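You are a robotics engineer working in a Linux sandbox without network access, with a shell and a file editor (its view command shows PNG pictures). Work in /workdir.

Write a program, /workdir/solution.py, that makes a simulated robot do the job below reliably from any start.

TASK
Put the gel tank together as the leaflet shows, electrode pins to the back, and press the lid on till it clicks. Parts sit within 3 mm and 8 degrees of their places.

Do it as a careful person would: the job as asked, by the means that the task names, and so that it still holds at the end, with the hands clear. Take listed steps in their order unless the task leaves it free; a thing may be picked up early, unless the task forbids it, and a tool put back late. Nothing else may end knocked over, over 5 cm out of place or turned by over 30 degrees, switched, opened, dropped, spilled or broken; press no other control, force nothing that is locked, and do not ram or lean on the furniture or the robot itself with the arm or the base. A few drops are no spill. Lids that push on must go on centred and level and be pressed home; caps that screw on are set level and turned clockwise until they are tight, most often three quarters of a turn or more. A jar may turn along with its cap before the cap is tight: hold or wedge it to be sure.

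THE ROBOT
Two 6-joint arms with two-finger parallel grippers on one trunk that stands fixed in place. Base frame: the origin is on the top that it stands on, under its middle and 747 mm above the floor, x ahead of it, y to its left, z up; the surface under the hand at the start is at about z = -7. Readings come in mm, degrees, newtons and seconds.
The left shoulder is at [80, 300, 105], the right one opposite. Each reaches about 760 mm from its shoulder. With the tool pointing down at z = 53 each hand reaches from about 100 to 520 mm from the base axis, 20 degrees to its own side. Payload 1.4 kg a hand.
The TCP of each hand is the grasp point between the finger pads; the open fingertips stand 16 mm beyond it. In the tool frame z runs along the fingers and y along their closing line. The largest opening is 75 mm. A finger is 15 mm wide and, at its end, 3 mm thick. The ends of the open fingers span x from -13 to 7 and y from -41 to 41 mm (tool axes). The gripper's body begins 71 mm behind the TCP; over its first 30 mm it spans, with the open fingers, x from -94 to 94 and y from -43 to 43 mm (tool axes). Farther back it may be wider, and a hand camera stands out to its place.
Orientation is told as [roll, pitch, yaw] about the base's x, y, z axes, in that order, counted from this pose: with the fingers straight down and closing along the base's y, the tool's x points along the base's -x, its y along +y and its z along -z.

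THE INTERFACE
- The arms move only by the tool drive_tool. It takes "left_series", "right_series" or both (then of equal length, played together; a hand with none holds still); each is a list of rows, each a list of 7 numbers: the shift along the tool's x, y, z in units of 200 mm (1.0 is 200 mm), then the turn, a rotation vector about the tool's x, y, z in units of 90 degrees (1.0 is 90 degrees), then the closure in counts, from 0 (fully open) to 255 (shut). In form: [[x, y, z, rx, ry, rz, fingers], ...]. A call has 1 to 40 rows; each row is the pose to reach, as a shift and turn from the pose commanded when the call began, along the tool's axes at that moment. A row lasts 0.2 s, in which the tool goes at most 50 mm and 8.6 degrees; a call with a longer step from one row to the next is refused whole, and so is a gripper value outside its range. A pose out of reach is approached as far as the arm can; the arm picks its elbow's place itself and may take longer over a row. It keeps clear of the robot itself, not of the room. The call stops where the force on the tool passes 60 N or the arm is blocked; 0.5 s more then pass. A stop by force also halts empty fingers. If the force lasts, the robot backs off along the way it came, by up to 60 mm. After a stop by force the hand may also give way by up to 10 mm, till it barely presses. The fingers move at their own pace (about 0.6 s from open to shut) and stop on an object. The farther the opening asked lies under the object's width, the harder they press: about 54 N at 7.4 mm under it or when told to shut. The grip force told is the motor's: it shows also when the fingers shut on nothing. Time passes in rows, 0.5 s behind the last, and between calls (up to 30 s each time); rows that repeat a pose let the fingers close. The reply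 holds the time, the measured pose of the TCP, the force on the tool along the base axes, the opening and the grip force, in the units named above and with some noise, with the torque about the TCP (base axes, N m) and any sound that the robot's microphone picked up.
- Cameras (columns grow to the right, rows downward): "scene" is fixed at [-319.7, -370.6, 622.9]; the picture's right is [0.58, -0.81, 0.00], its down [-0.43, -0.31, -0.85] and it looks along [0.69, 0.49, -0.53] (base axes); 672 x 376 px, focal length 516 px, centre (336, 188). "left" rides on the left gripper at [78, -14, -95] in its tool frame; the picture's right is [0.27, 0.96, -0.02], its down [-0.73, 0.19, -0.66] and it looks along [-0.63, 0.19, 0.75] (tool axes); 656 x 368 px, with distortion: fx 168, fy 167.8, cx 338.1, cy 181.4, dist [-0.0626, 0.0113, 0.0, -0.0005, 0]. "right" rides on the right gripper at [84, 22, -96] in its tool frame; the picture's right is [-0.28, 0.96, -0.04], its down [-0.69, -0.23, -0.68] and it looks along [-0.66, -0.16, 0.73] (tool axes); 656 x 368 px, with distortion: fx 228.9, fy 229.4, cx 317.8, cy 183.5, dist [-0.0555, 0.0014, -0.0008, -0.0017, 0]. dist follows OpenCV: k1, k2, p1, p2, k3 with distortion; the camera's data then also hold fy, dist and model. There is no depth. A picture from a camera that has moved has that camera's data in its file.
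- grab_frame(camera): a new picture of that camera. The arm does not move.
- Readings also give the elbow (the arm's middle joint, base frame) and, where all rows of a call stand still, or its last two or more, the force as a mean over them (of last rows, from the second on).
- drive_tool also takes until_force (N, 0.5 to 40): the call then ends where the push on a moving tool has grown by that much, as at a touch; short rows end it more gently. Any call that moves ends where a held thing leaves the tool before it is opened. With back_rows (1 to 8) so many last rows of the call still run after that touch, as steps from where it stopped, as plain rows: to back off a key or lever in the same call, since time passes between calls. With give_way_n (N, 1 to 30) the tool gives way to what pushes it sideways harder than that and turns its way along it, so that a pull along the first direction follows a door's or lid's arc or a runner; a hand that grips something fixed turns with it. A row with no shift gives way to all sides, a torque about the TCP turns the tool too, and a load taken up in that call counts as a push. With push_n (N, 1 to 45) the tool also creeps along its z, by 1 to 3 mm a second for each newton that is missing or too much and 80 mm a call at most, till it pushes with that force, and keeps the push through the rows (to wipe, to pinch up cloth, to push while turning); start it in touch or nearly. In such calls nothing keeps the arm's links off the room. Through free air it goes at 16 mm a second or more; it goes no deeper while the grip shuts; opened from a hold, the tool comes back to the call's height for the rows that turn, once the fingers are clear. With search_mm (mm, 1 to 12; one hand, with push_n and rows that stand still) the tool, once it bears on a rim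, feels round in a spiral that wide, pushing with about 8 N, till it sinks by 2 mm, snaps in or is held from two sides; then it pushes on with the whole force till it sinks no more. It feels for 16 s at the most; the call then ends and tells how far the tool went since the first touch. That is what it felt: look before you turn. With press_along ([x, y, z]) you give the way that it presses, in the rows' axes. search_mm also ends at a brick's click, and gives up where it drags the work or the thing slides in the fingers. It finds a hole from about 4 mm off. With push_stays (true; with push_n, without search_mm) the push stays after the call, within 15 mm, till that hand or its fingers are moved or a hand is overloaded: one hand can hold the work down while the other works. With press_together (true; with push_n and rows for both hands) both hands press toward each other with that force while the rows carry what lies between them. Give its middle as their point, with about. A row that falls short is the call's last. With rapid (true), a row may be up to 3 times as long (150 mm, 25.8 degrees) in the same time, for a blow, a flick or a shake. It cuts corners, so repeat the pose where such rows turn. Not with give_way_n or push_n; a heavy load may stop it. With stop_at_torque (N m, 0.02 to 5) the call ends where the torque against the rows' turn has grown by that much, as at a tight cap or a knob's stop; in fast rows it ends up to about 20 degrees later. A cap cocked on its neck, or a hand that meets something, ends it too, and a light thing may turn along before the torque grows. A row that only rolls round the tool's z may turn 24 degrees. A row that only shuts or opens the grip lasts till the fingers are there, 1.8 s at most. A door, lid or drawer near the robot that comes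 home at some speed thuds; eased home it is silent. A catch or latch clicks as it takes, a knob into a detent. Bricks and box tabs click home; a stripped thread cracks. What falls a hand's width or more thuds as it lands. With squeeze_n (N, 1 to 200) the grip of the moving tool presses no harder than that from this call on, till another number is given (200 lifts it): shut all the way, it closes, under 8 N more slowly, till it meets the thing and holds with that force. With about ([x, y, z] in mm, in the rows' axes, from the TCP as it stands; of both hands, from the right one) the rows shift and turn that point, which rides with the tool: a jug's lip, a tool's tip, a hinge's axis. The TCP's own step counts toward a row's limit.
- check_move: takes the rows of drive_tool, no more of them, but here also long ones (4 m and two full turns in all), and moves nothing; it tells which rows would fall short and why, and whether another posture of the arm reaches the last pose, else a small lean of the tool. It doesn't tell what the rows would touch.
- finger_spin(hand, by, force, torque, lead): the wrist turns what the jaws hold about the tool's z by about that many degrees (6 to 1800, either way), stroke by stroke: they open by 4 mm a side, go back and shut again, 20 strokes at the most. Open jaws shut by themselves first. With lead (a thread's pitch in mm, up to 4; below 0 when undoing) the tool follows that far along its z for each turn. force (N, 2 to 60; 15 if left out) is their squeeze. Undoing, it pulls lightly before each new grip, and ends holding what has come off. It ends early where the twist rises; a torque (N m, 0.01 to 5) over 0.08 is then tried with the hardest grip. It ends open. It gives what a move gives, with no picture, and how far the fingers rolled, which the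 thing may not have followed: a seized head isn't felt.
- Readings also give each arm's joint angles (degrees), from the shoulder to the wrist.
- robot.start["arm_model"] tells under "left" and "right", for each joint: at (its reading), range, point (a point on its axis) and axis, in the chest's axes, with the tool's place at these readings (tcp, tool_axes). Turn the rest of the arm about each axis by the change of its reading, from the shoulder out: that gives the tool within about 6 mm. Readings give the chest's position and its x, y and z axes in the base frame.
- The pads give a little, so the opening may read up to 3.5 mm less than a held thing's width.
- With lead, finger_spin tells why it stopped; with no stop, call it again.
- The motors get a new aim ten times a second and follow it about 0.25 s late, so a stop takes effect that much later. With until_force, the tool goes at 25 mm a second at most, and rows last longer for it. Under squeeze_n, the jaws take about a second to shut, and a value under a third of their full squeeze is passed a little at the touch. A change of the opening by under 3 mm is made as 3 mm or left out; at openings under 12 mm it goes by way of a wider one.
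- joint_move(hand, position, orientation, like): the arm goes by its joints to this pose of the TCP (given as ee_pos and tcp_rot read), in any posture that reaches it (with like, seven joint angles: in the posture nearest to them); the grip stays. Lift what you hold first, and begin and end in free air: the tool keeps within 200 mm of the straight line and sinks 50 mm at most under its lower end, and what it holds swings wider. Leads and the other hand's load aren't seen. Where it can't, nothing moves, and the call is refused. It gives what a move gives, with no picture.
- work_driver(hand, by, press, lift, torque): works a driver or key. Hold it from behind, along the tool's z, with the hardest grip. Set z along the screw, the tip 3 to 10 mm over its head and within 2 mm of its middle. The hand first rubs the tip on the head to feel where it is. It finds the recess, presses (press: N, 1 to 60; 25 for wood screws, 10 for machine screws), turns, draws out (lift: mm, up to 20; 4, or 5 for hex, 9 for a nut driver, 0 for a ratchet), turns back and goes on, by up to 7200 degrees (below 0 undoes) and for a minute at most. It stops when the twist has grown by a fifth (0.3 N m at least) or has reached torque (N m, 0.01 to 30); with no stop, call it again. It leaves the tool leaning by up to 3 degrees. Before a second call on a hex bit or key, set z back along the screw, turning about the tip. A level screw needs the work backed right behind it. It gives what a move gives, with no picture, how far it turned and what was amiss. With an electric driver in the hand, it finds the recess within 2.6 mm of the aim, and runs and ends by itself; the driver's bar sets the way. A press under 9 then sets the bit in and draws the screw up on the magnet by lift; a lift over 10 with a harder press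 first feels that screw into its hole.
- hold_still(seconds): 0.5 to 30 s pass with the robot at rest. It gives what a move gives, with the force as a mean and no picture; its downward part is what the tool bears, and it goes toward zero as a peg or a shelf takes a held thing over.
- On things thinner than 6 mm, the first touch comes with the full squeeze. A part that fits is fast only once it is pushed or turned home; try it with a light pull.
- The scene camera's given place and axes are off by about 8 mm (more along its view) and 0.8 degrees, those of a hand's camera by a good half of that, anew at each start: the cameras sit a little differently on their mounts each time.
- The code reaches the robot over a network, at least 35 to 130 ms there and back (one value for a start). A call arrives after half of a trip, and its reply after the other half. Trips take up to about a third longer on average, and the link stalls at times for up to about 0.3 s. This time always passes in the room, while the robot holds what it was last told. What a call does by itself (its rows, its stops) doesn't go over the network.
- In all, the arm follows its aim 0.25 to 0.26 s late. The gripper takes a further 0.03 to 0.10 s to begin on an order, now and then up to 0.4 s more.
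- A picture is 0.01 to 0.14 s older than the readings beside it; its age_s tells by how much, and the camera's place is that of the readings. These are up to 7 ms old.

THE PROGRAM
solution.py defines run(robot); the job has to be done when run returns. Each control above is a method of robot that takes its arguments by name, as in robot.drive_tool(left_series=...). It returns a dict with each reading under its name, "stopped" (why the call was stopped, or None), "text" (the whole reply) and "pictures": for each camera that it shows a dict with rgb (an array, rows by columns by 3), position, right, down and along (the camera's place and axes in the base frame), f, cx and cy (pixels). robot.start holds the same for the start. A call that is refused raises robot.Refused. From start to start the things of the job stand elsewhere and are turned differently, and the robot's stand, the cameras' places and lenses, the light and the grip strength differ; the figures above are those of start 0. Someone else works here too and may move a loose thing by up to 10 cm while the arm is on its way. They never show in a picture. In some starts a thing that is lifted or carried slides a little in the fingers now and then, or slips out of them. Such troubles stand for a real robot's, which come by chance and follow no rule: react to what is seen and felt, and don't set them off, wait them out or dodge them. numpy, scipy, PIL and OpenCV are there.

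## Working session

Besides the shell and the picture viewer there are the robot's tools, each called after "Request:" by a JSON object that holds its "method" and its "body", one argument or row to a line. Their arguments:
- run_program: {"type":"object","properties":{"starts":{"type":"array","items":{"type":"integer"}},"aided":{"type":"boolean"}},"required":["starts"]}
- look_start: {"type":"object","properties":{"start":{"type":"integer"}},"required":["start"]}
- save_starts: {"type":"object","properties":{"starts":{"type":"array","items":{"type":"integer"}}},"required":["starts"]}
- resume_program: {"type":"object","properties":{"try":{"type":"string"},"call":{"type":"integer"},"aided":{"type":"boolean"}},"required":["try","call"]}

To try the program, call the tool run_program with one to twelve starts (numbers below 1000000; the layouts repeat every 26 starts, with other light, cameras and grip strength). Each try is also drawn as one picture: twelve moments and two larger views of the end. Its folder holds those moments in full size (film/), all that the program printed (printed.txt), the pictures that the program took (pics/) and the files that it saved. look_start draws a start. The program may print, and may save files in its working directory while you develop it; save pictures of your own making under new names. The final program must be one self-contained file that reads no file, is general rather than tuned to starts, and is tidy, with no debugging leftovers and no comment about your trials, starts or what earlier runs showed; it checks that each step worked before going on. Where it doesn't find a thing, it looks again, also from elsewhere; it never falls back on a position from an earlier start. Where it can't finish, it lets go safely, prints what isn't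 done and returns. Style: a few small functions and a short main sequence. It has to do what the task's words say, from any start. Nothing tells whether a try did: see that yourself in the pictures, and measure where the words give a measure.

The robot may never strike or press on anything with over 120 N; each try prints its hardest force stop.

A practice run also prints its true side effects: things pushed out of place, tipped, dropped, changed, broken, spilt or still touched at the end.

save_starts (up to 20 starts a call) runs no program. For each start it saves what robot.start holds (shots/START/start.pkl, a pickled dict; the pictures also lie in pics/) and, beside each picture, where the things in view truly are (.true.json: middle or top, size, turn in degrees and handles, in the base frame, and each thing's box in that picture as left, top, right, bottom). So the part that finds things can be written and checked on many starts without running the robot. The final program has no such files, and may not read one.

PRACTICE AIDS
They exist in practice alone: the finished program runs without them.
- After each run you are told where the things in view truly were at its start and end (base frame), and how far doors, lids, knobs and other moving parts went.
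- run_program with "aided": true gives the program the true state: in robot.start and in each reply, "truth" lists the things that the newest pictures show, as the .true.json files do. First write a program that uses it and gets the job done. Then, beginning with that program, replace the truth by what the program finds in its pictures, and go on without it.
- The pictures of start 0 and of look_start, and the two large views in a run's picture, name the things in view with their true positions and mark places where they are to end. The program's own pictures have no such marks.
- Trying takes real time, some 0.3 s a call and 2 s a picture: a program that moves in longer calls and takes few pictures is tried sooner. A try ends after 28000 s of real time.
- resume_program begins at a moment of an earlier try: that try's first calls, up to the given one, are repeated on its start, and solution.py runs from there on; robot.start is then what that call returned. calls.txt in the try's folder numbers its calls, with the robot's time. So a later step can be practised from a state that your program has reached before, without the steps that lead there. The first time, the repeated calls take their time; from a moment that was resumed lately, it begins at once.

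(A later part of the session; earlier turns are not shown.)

View /tmp/a213.png

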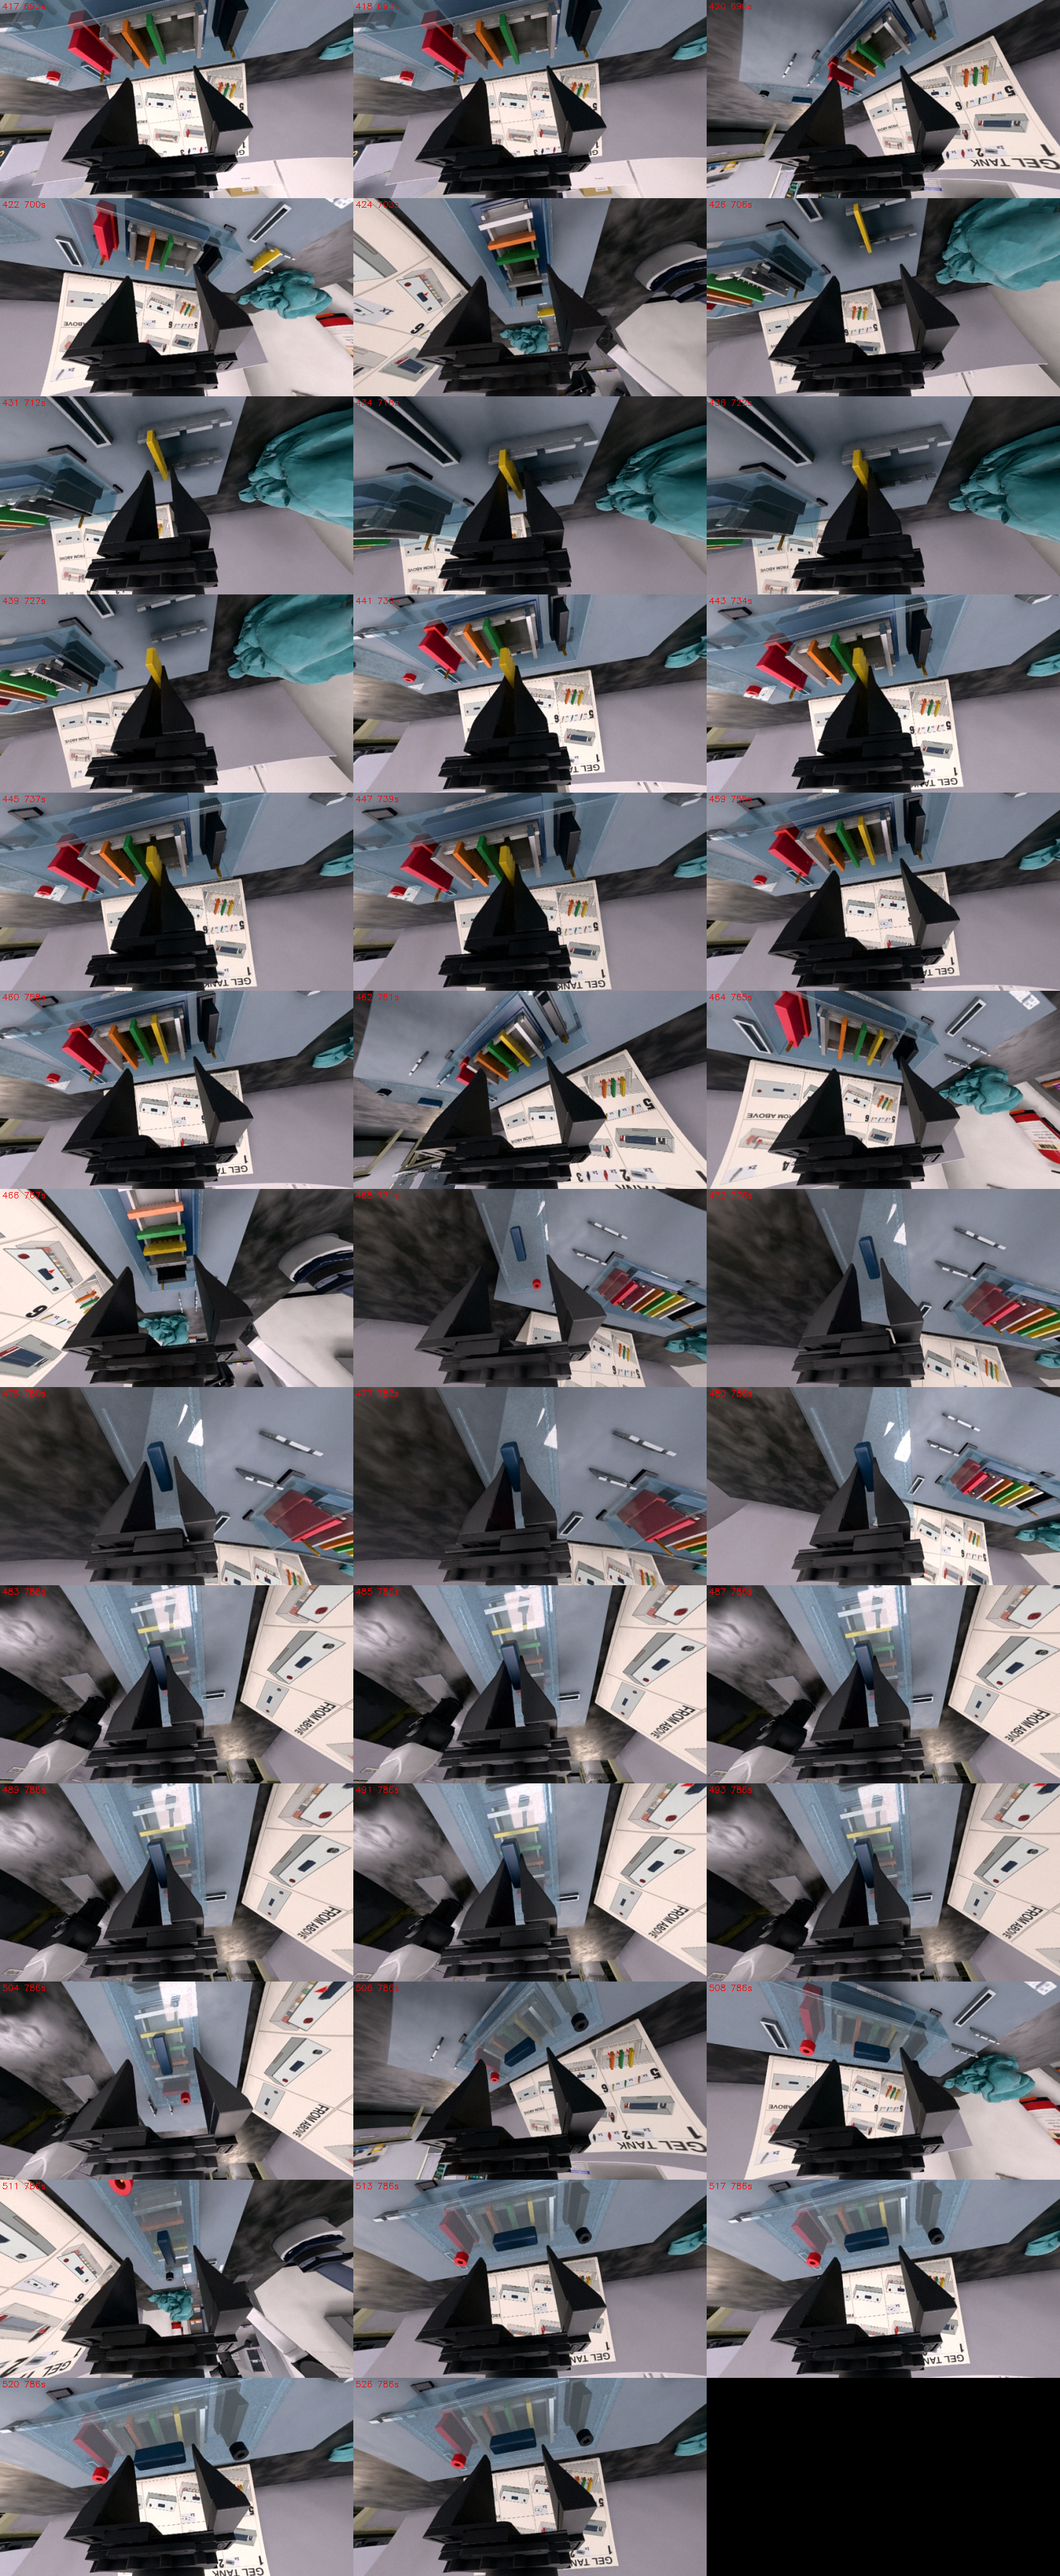

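View /tmp/a220.png

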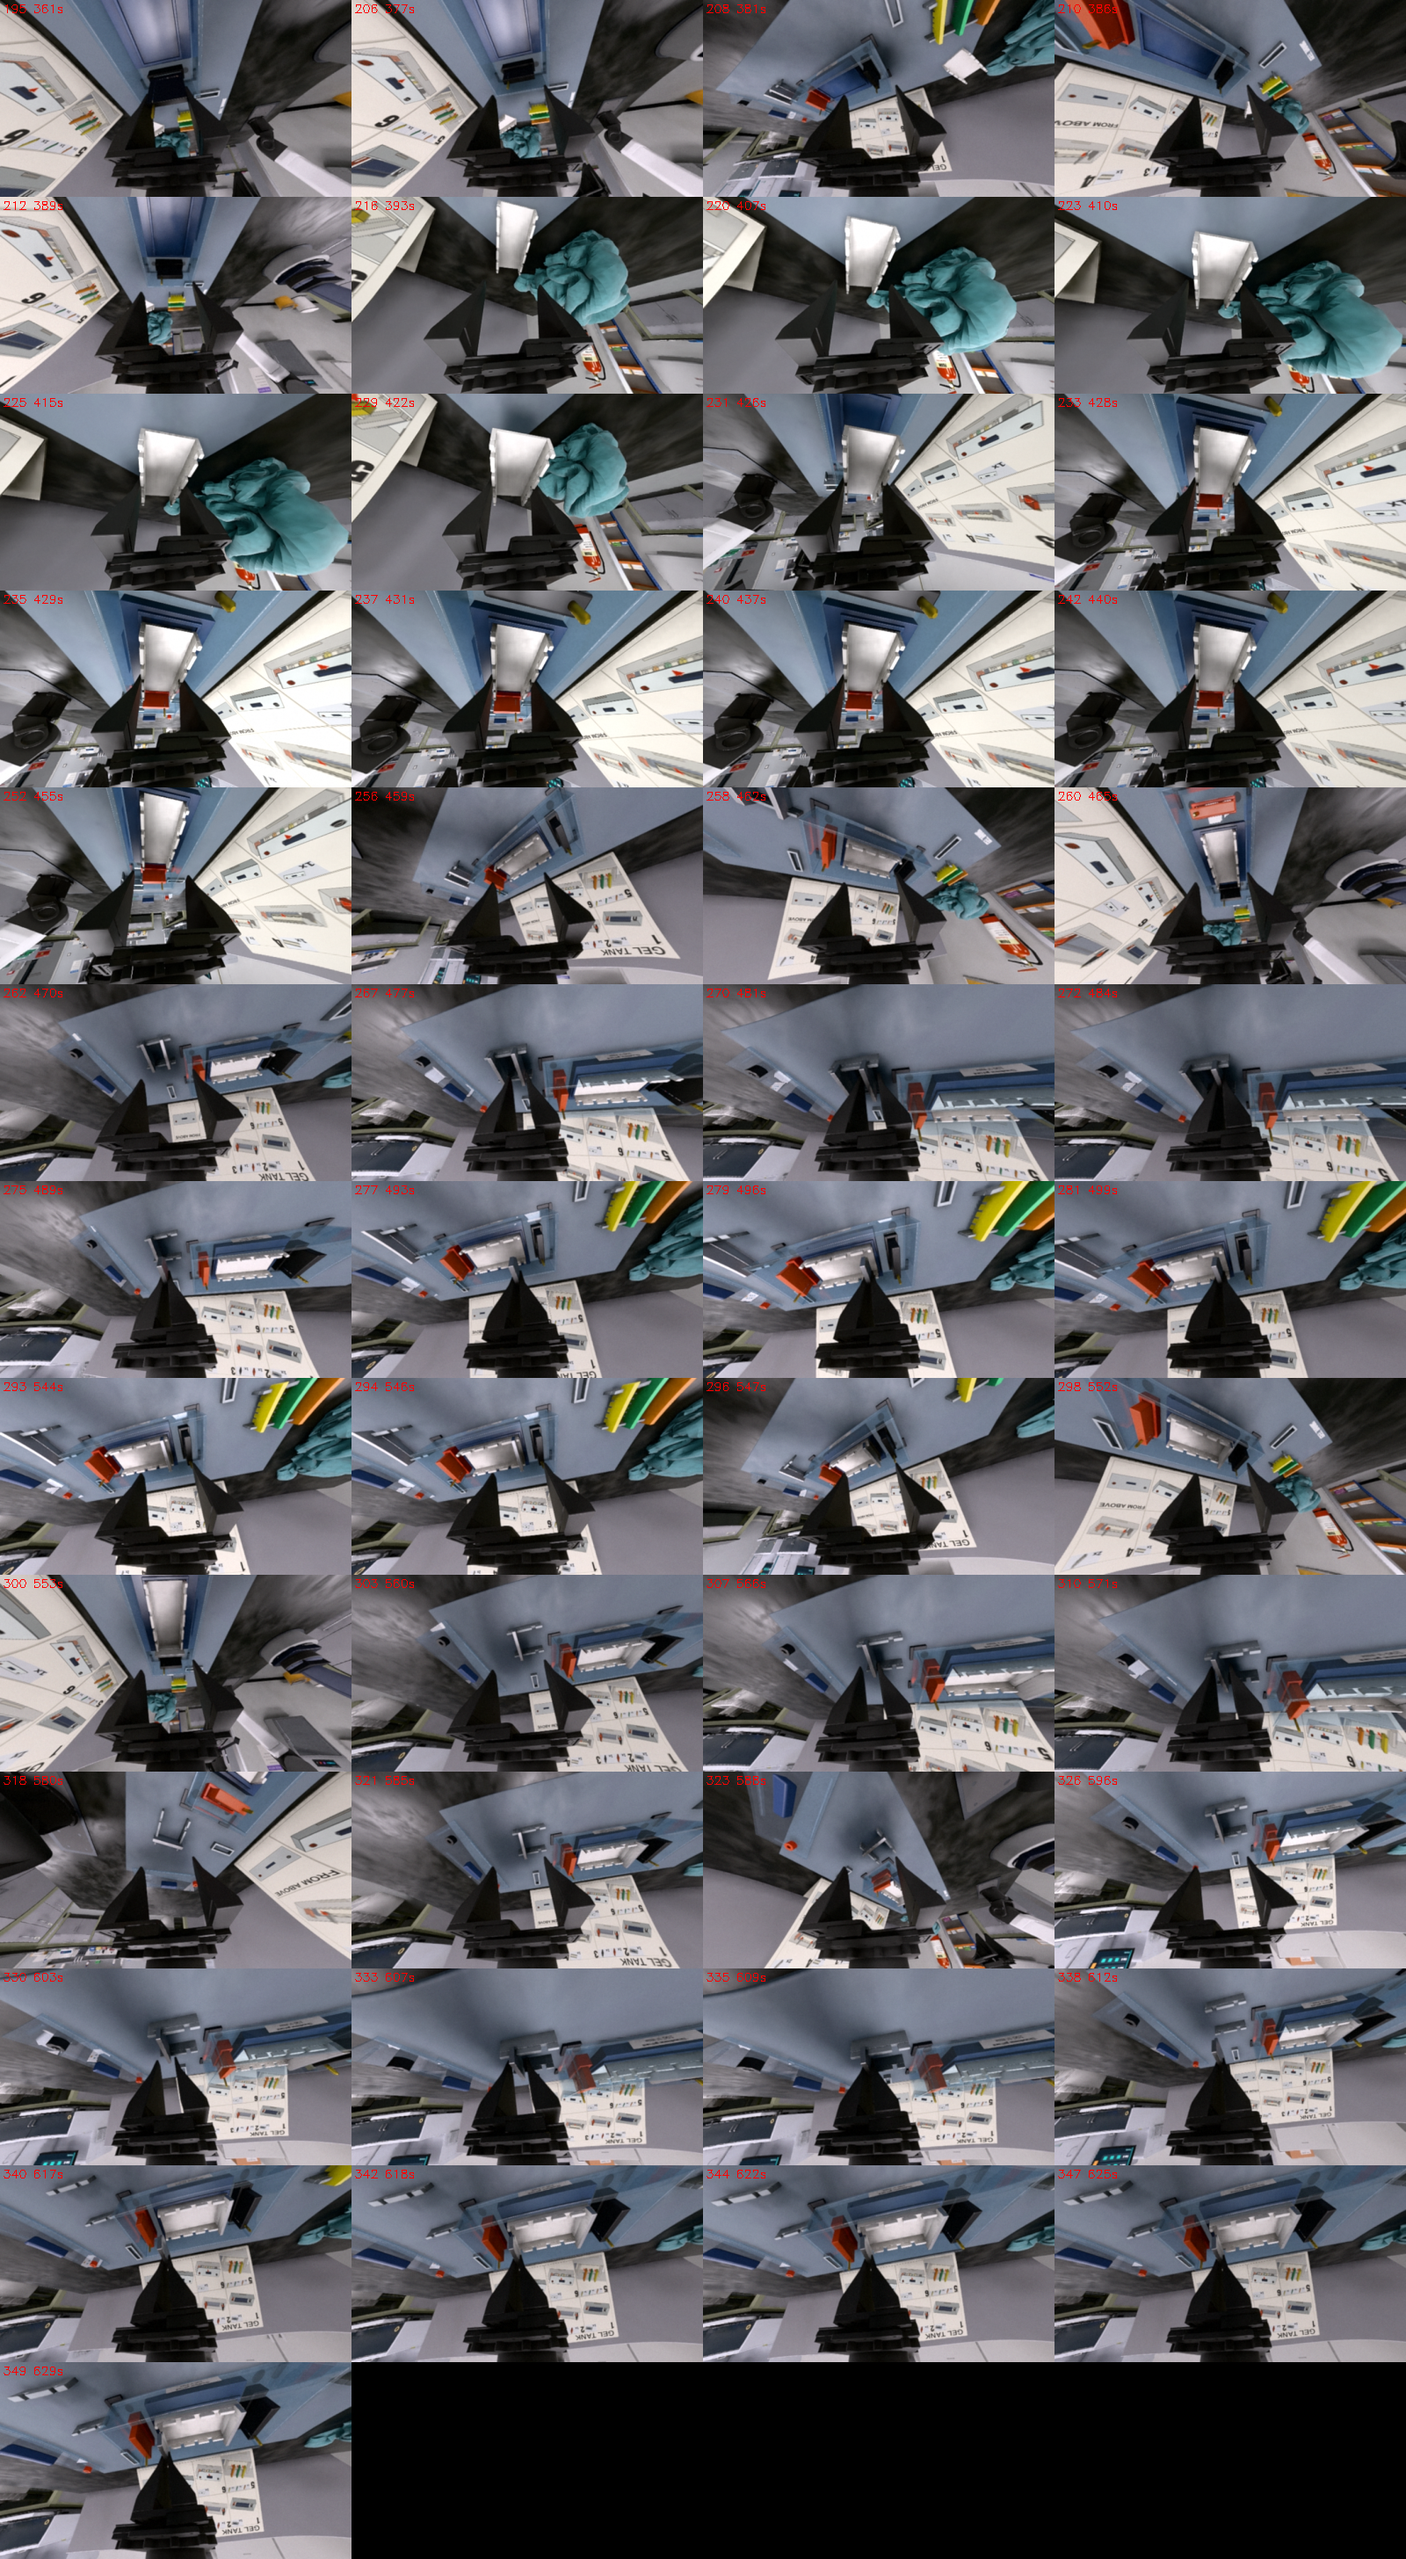

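View /tmp/a224.png

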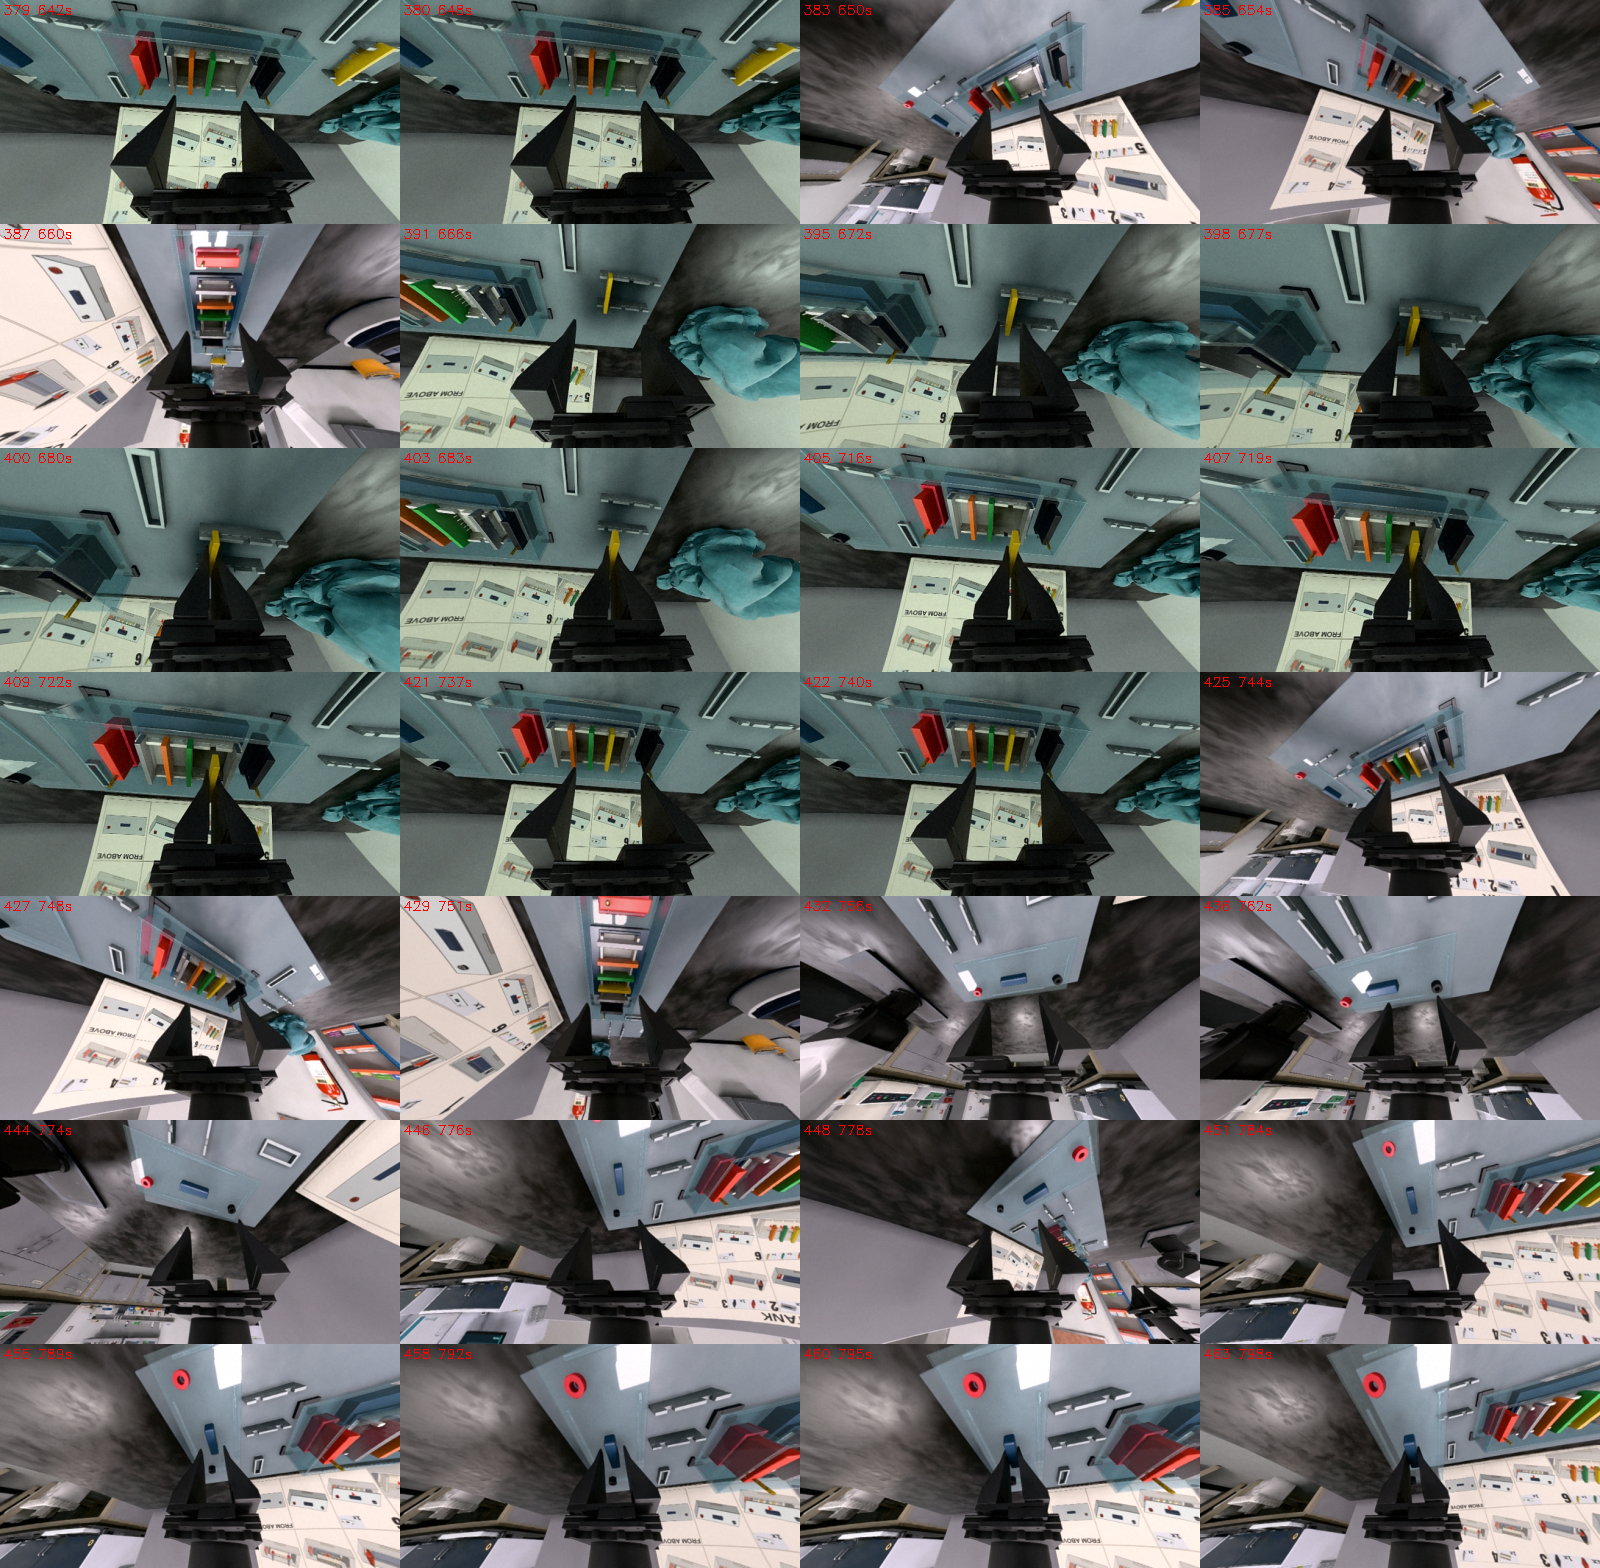

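View /tmp/a233.png

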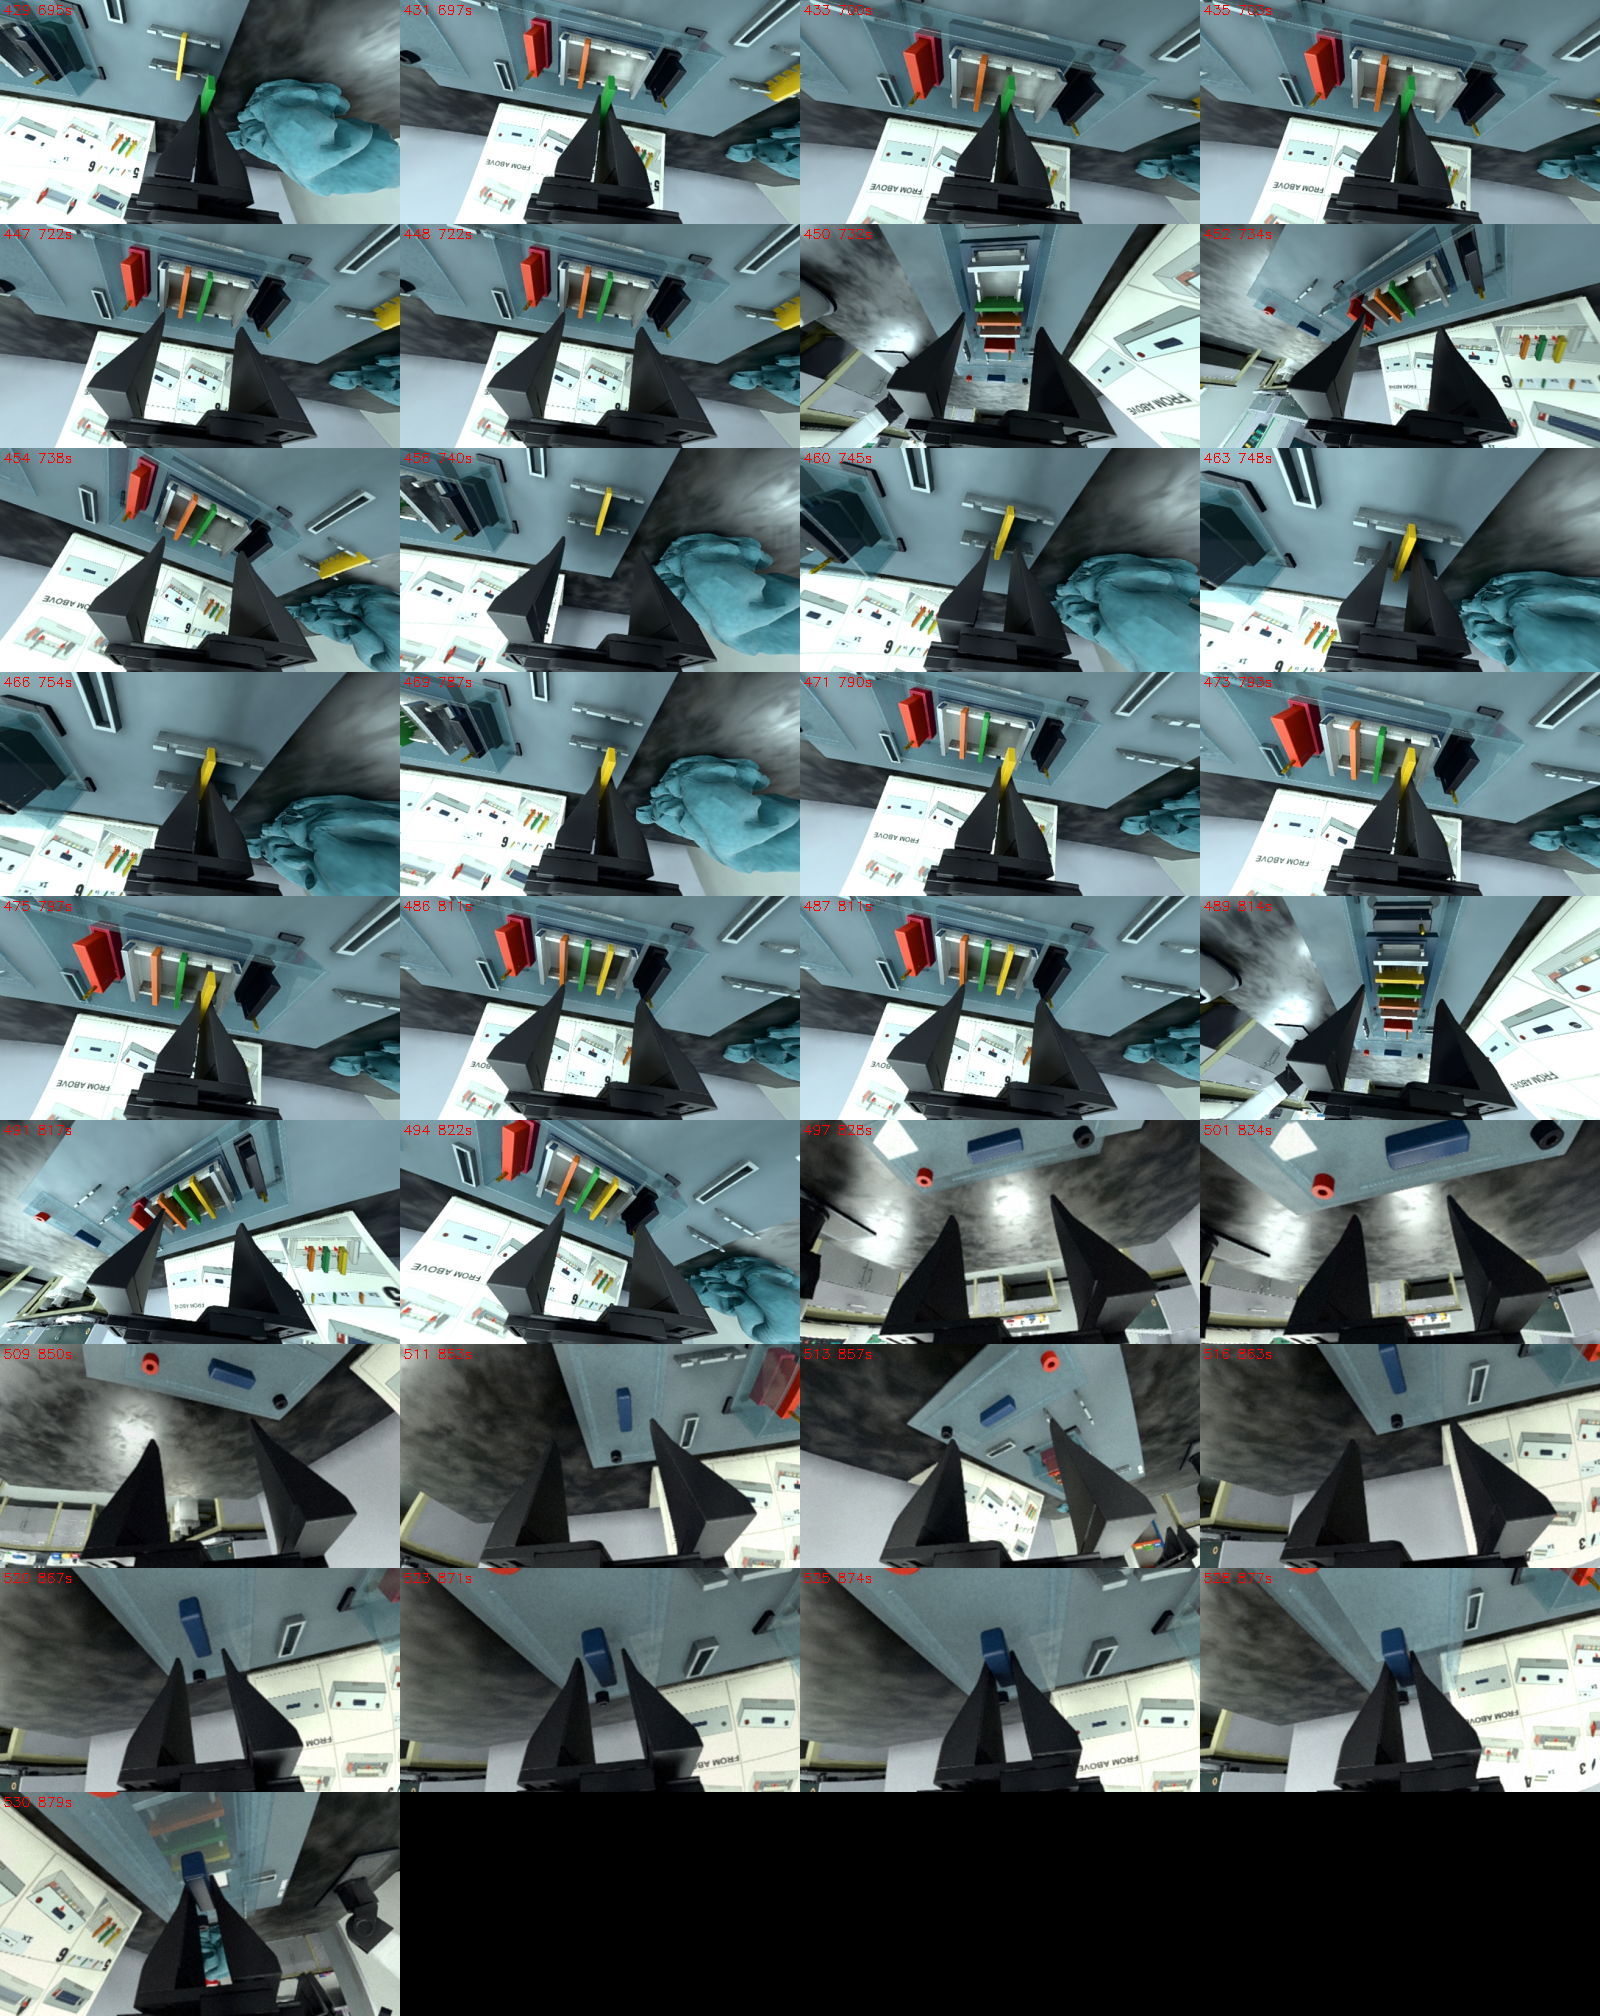

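View /tmp/a212.png

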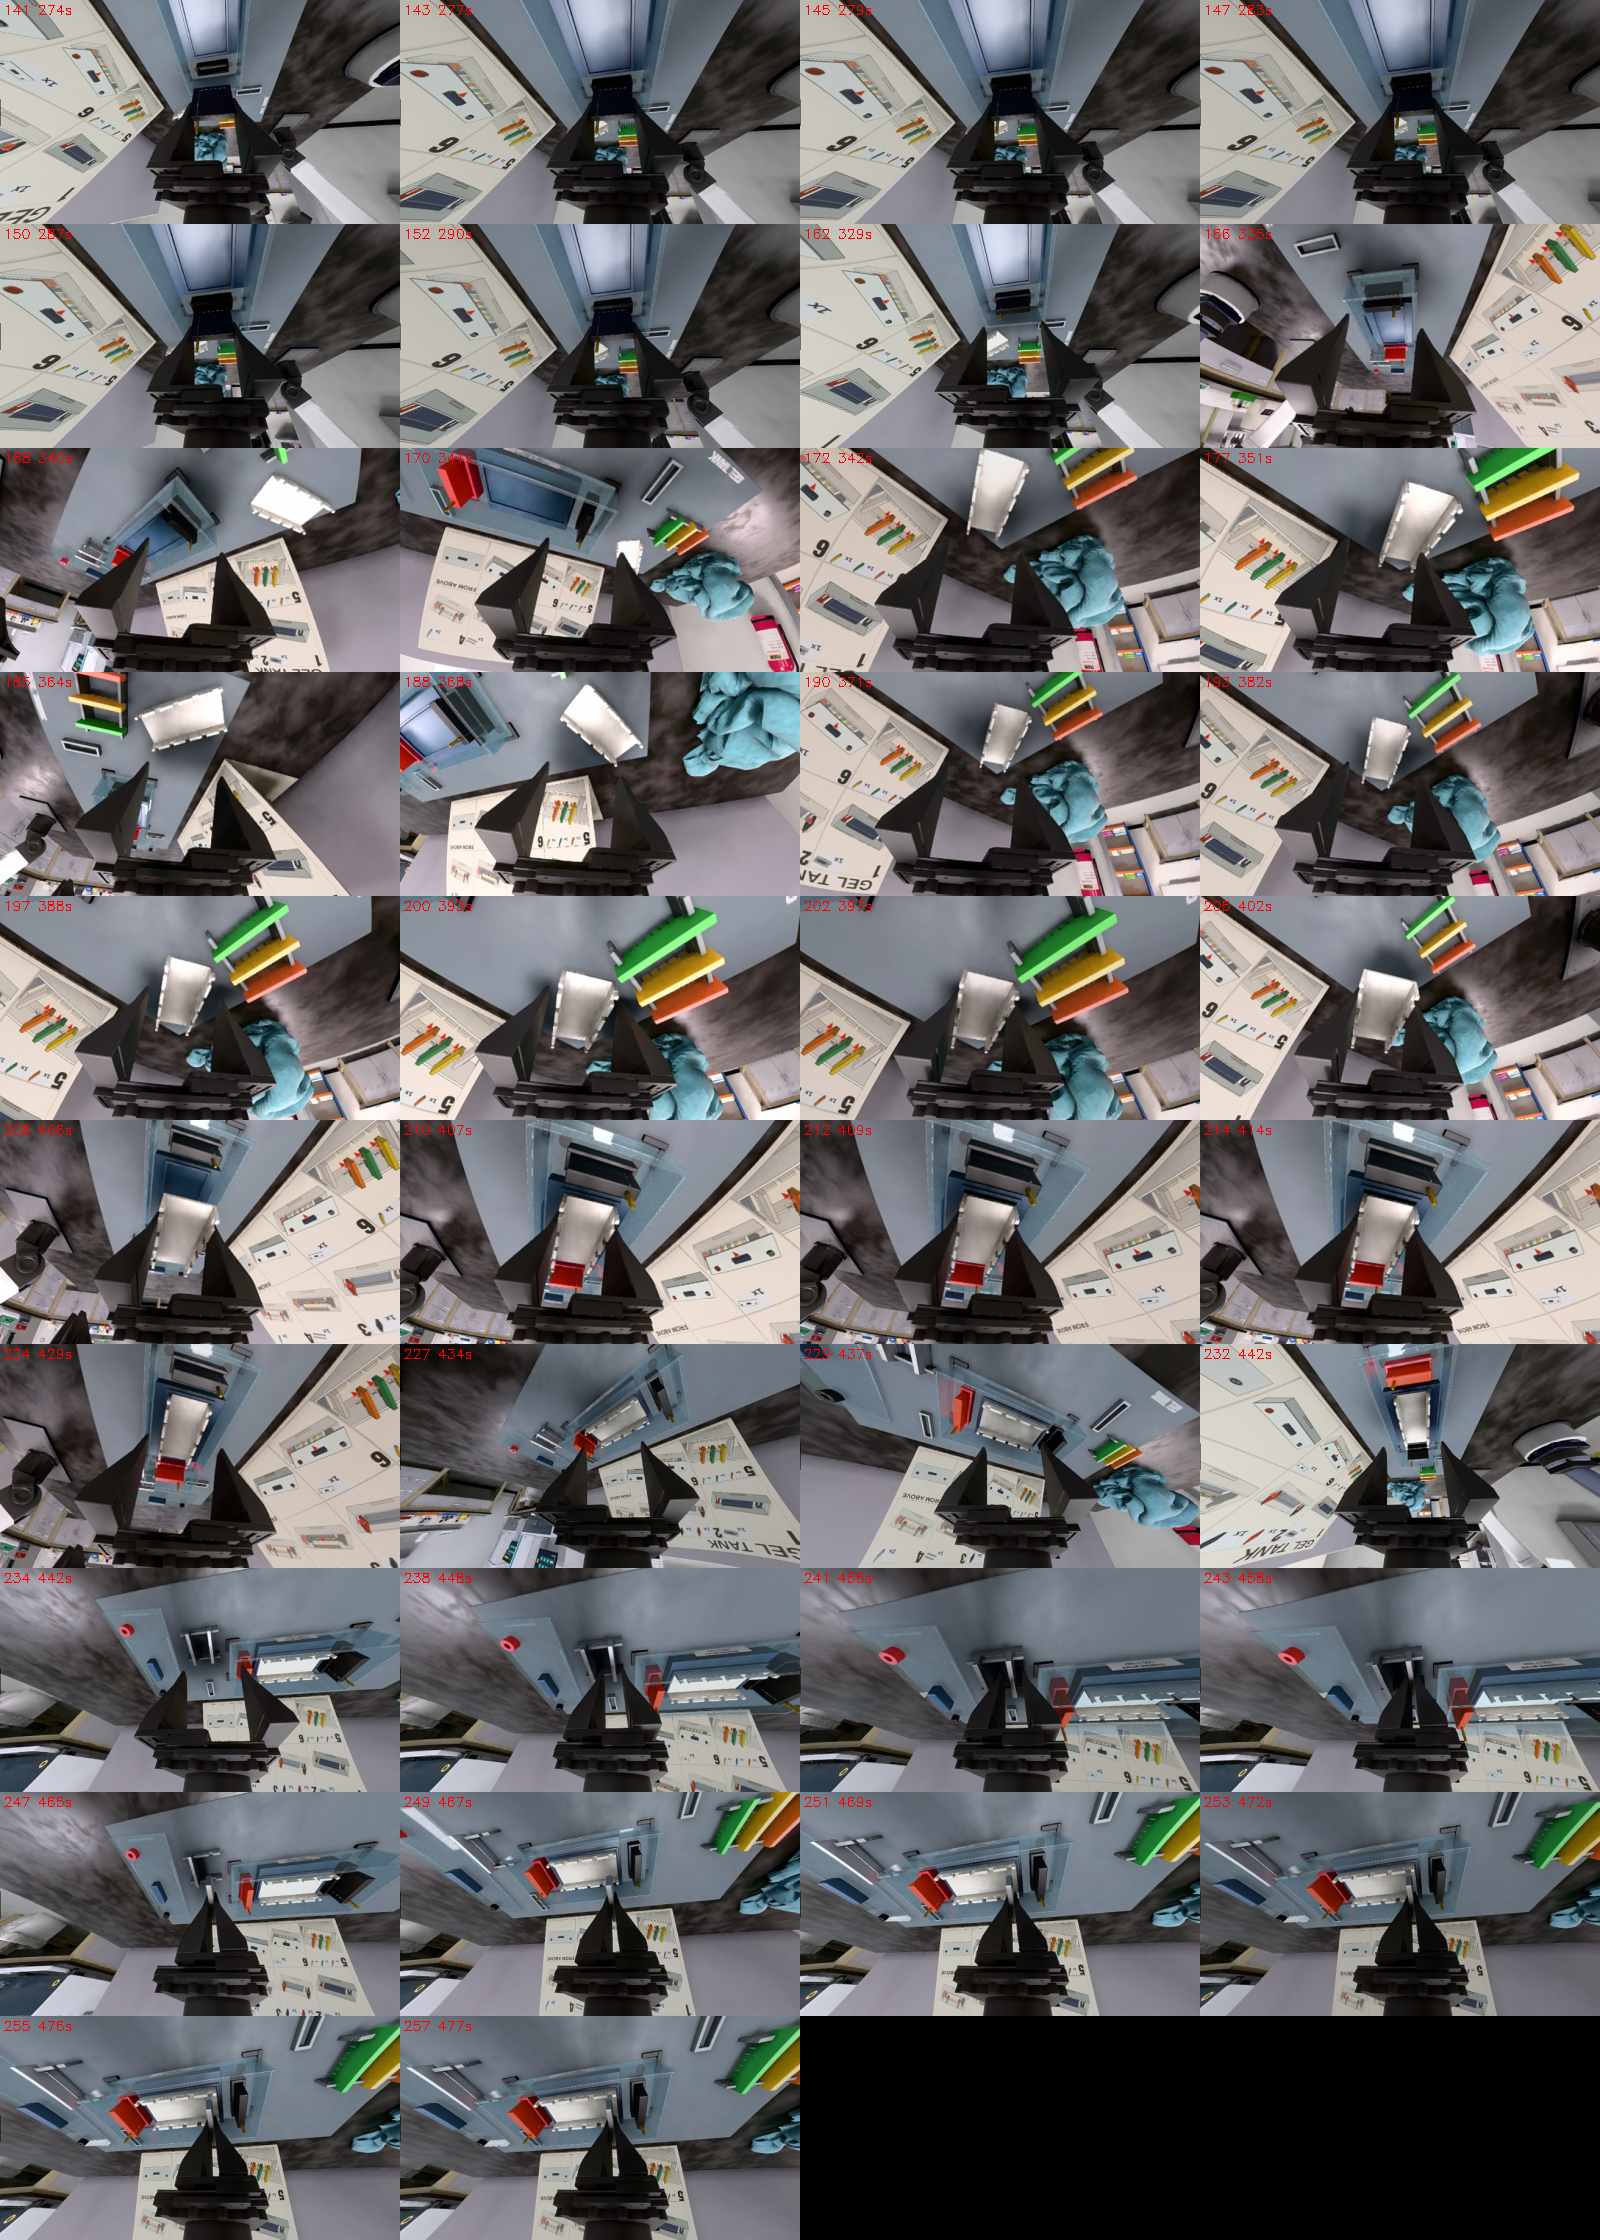

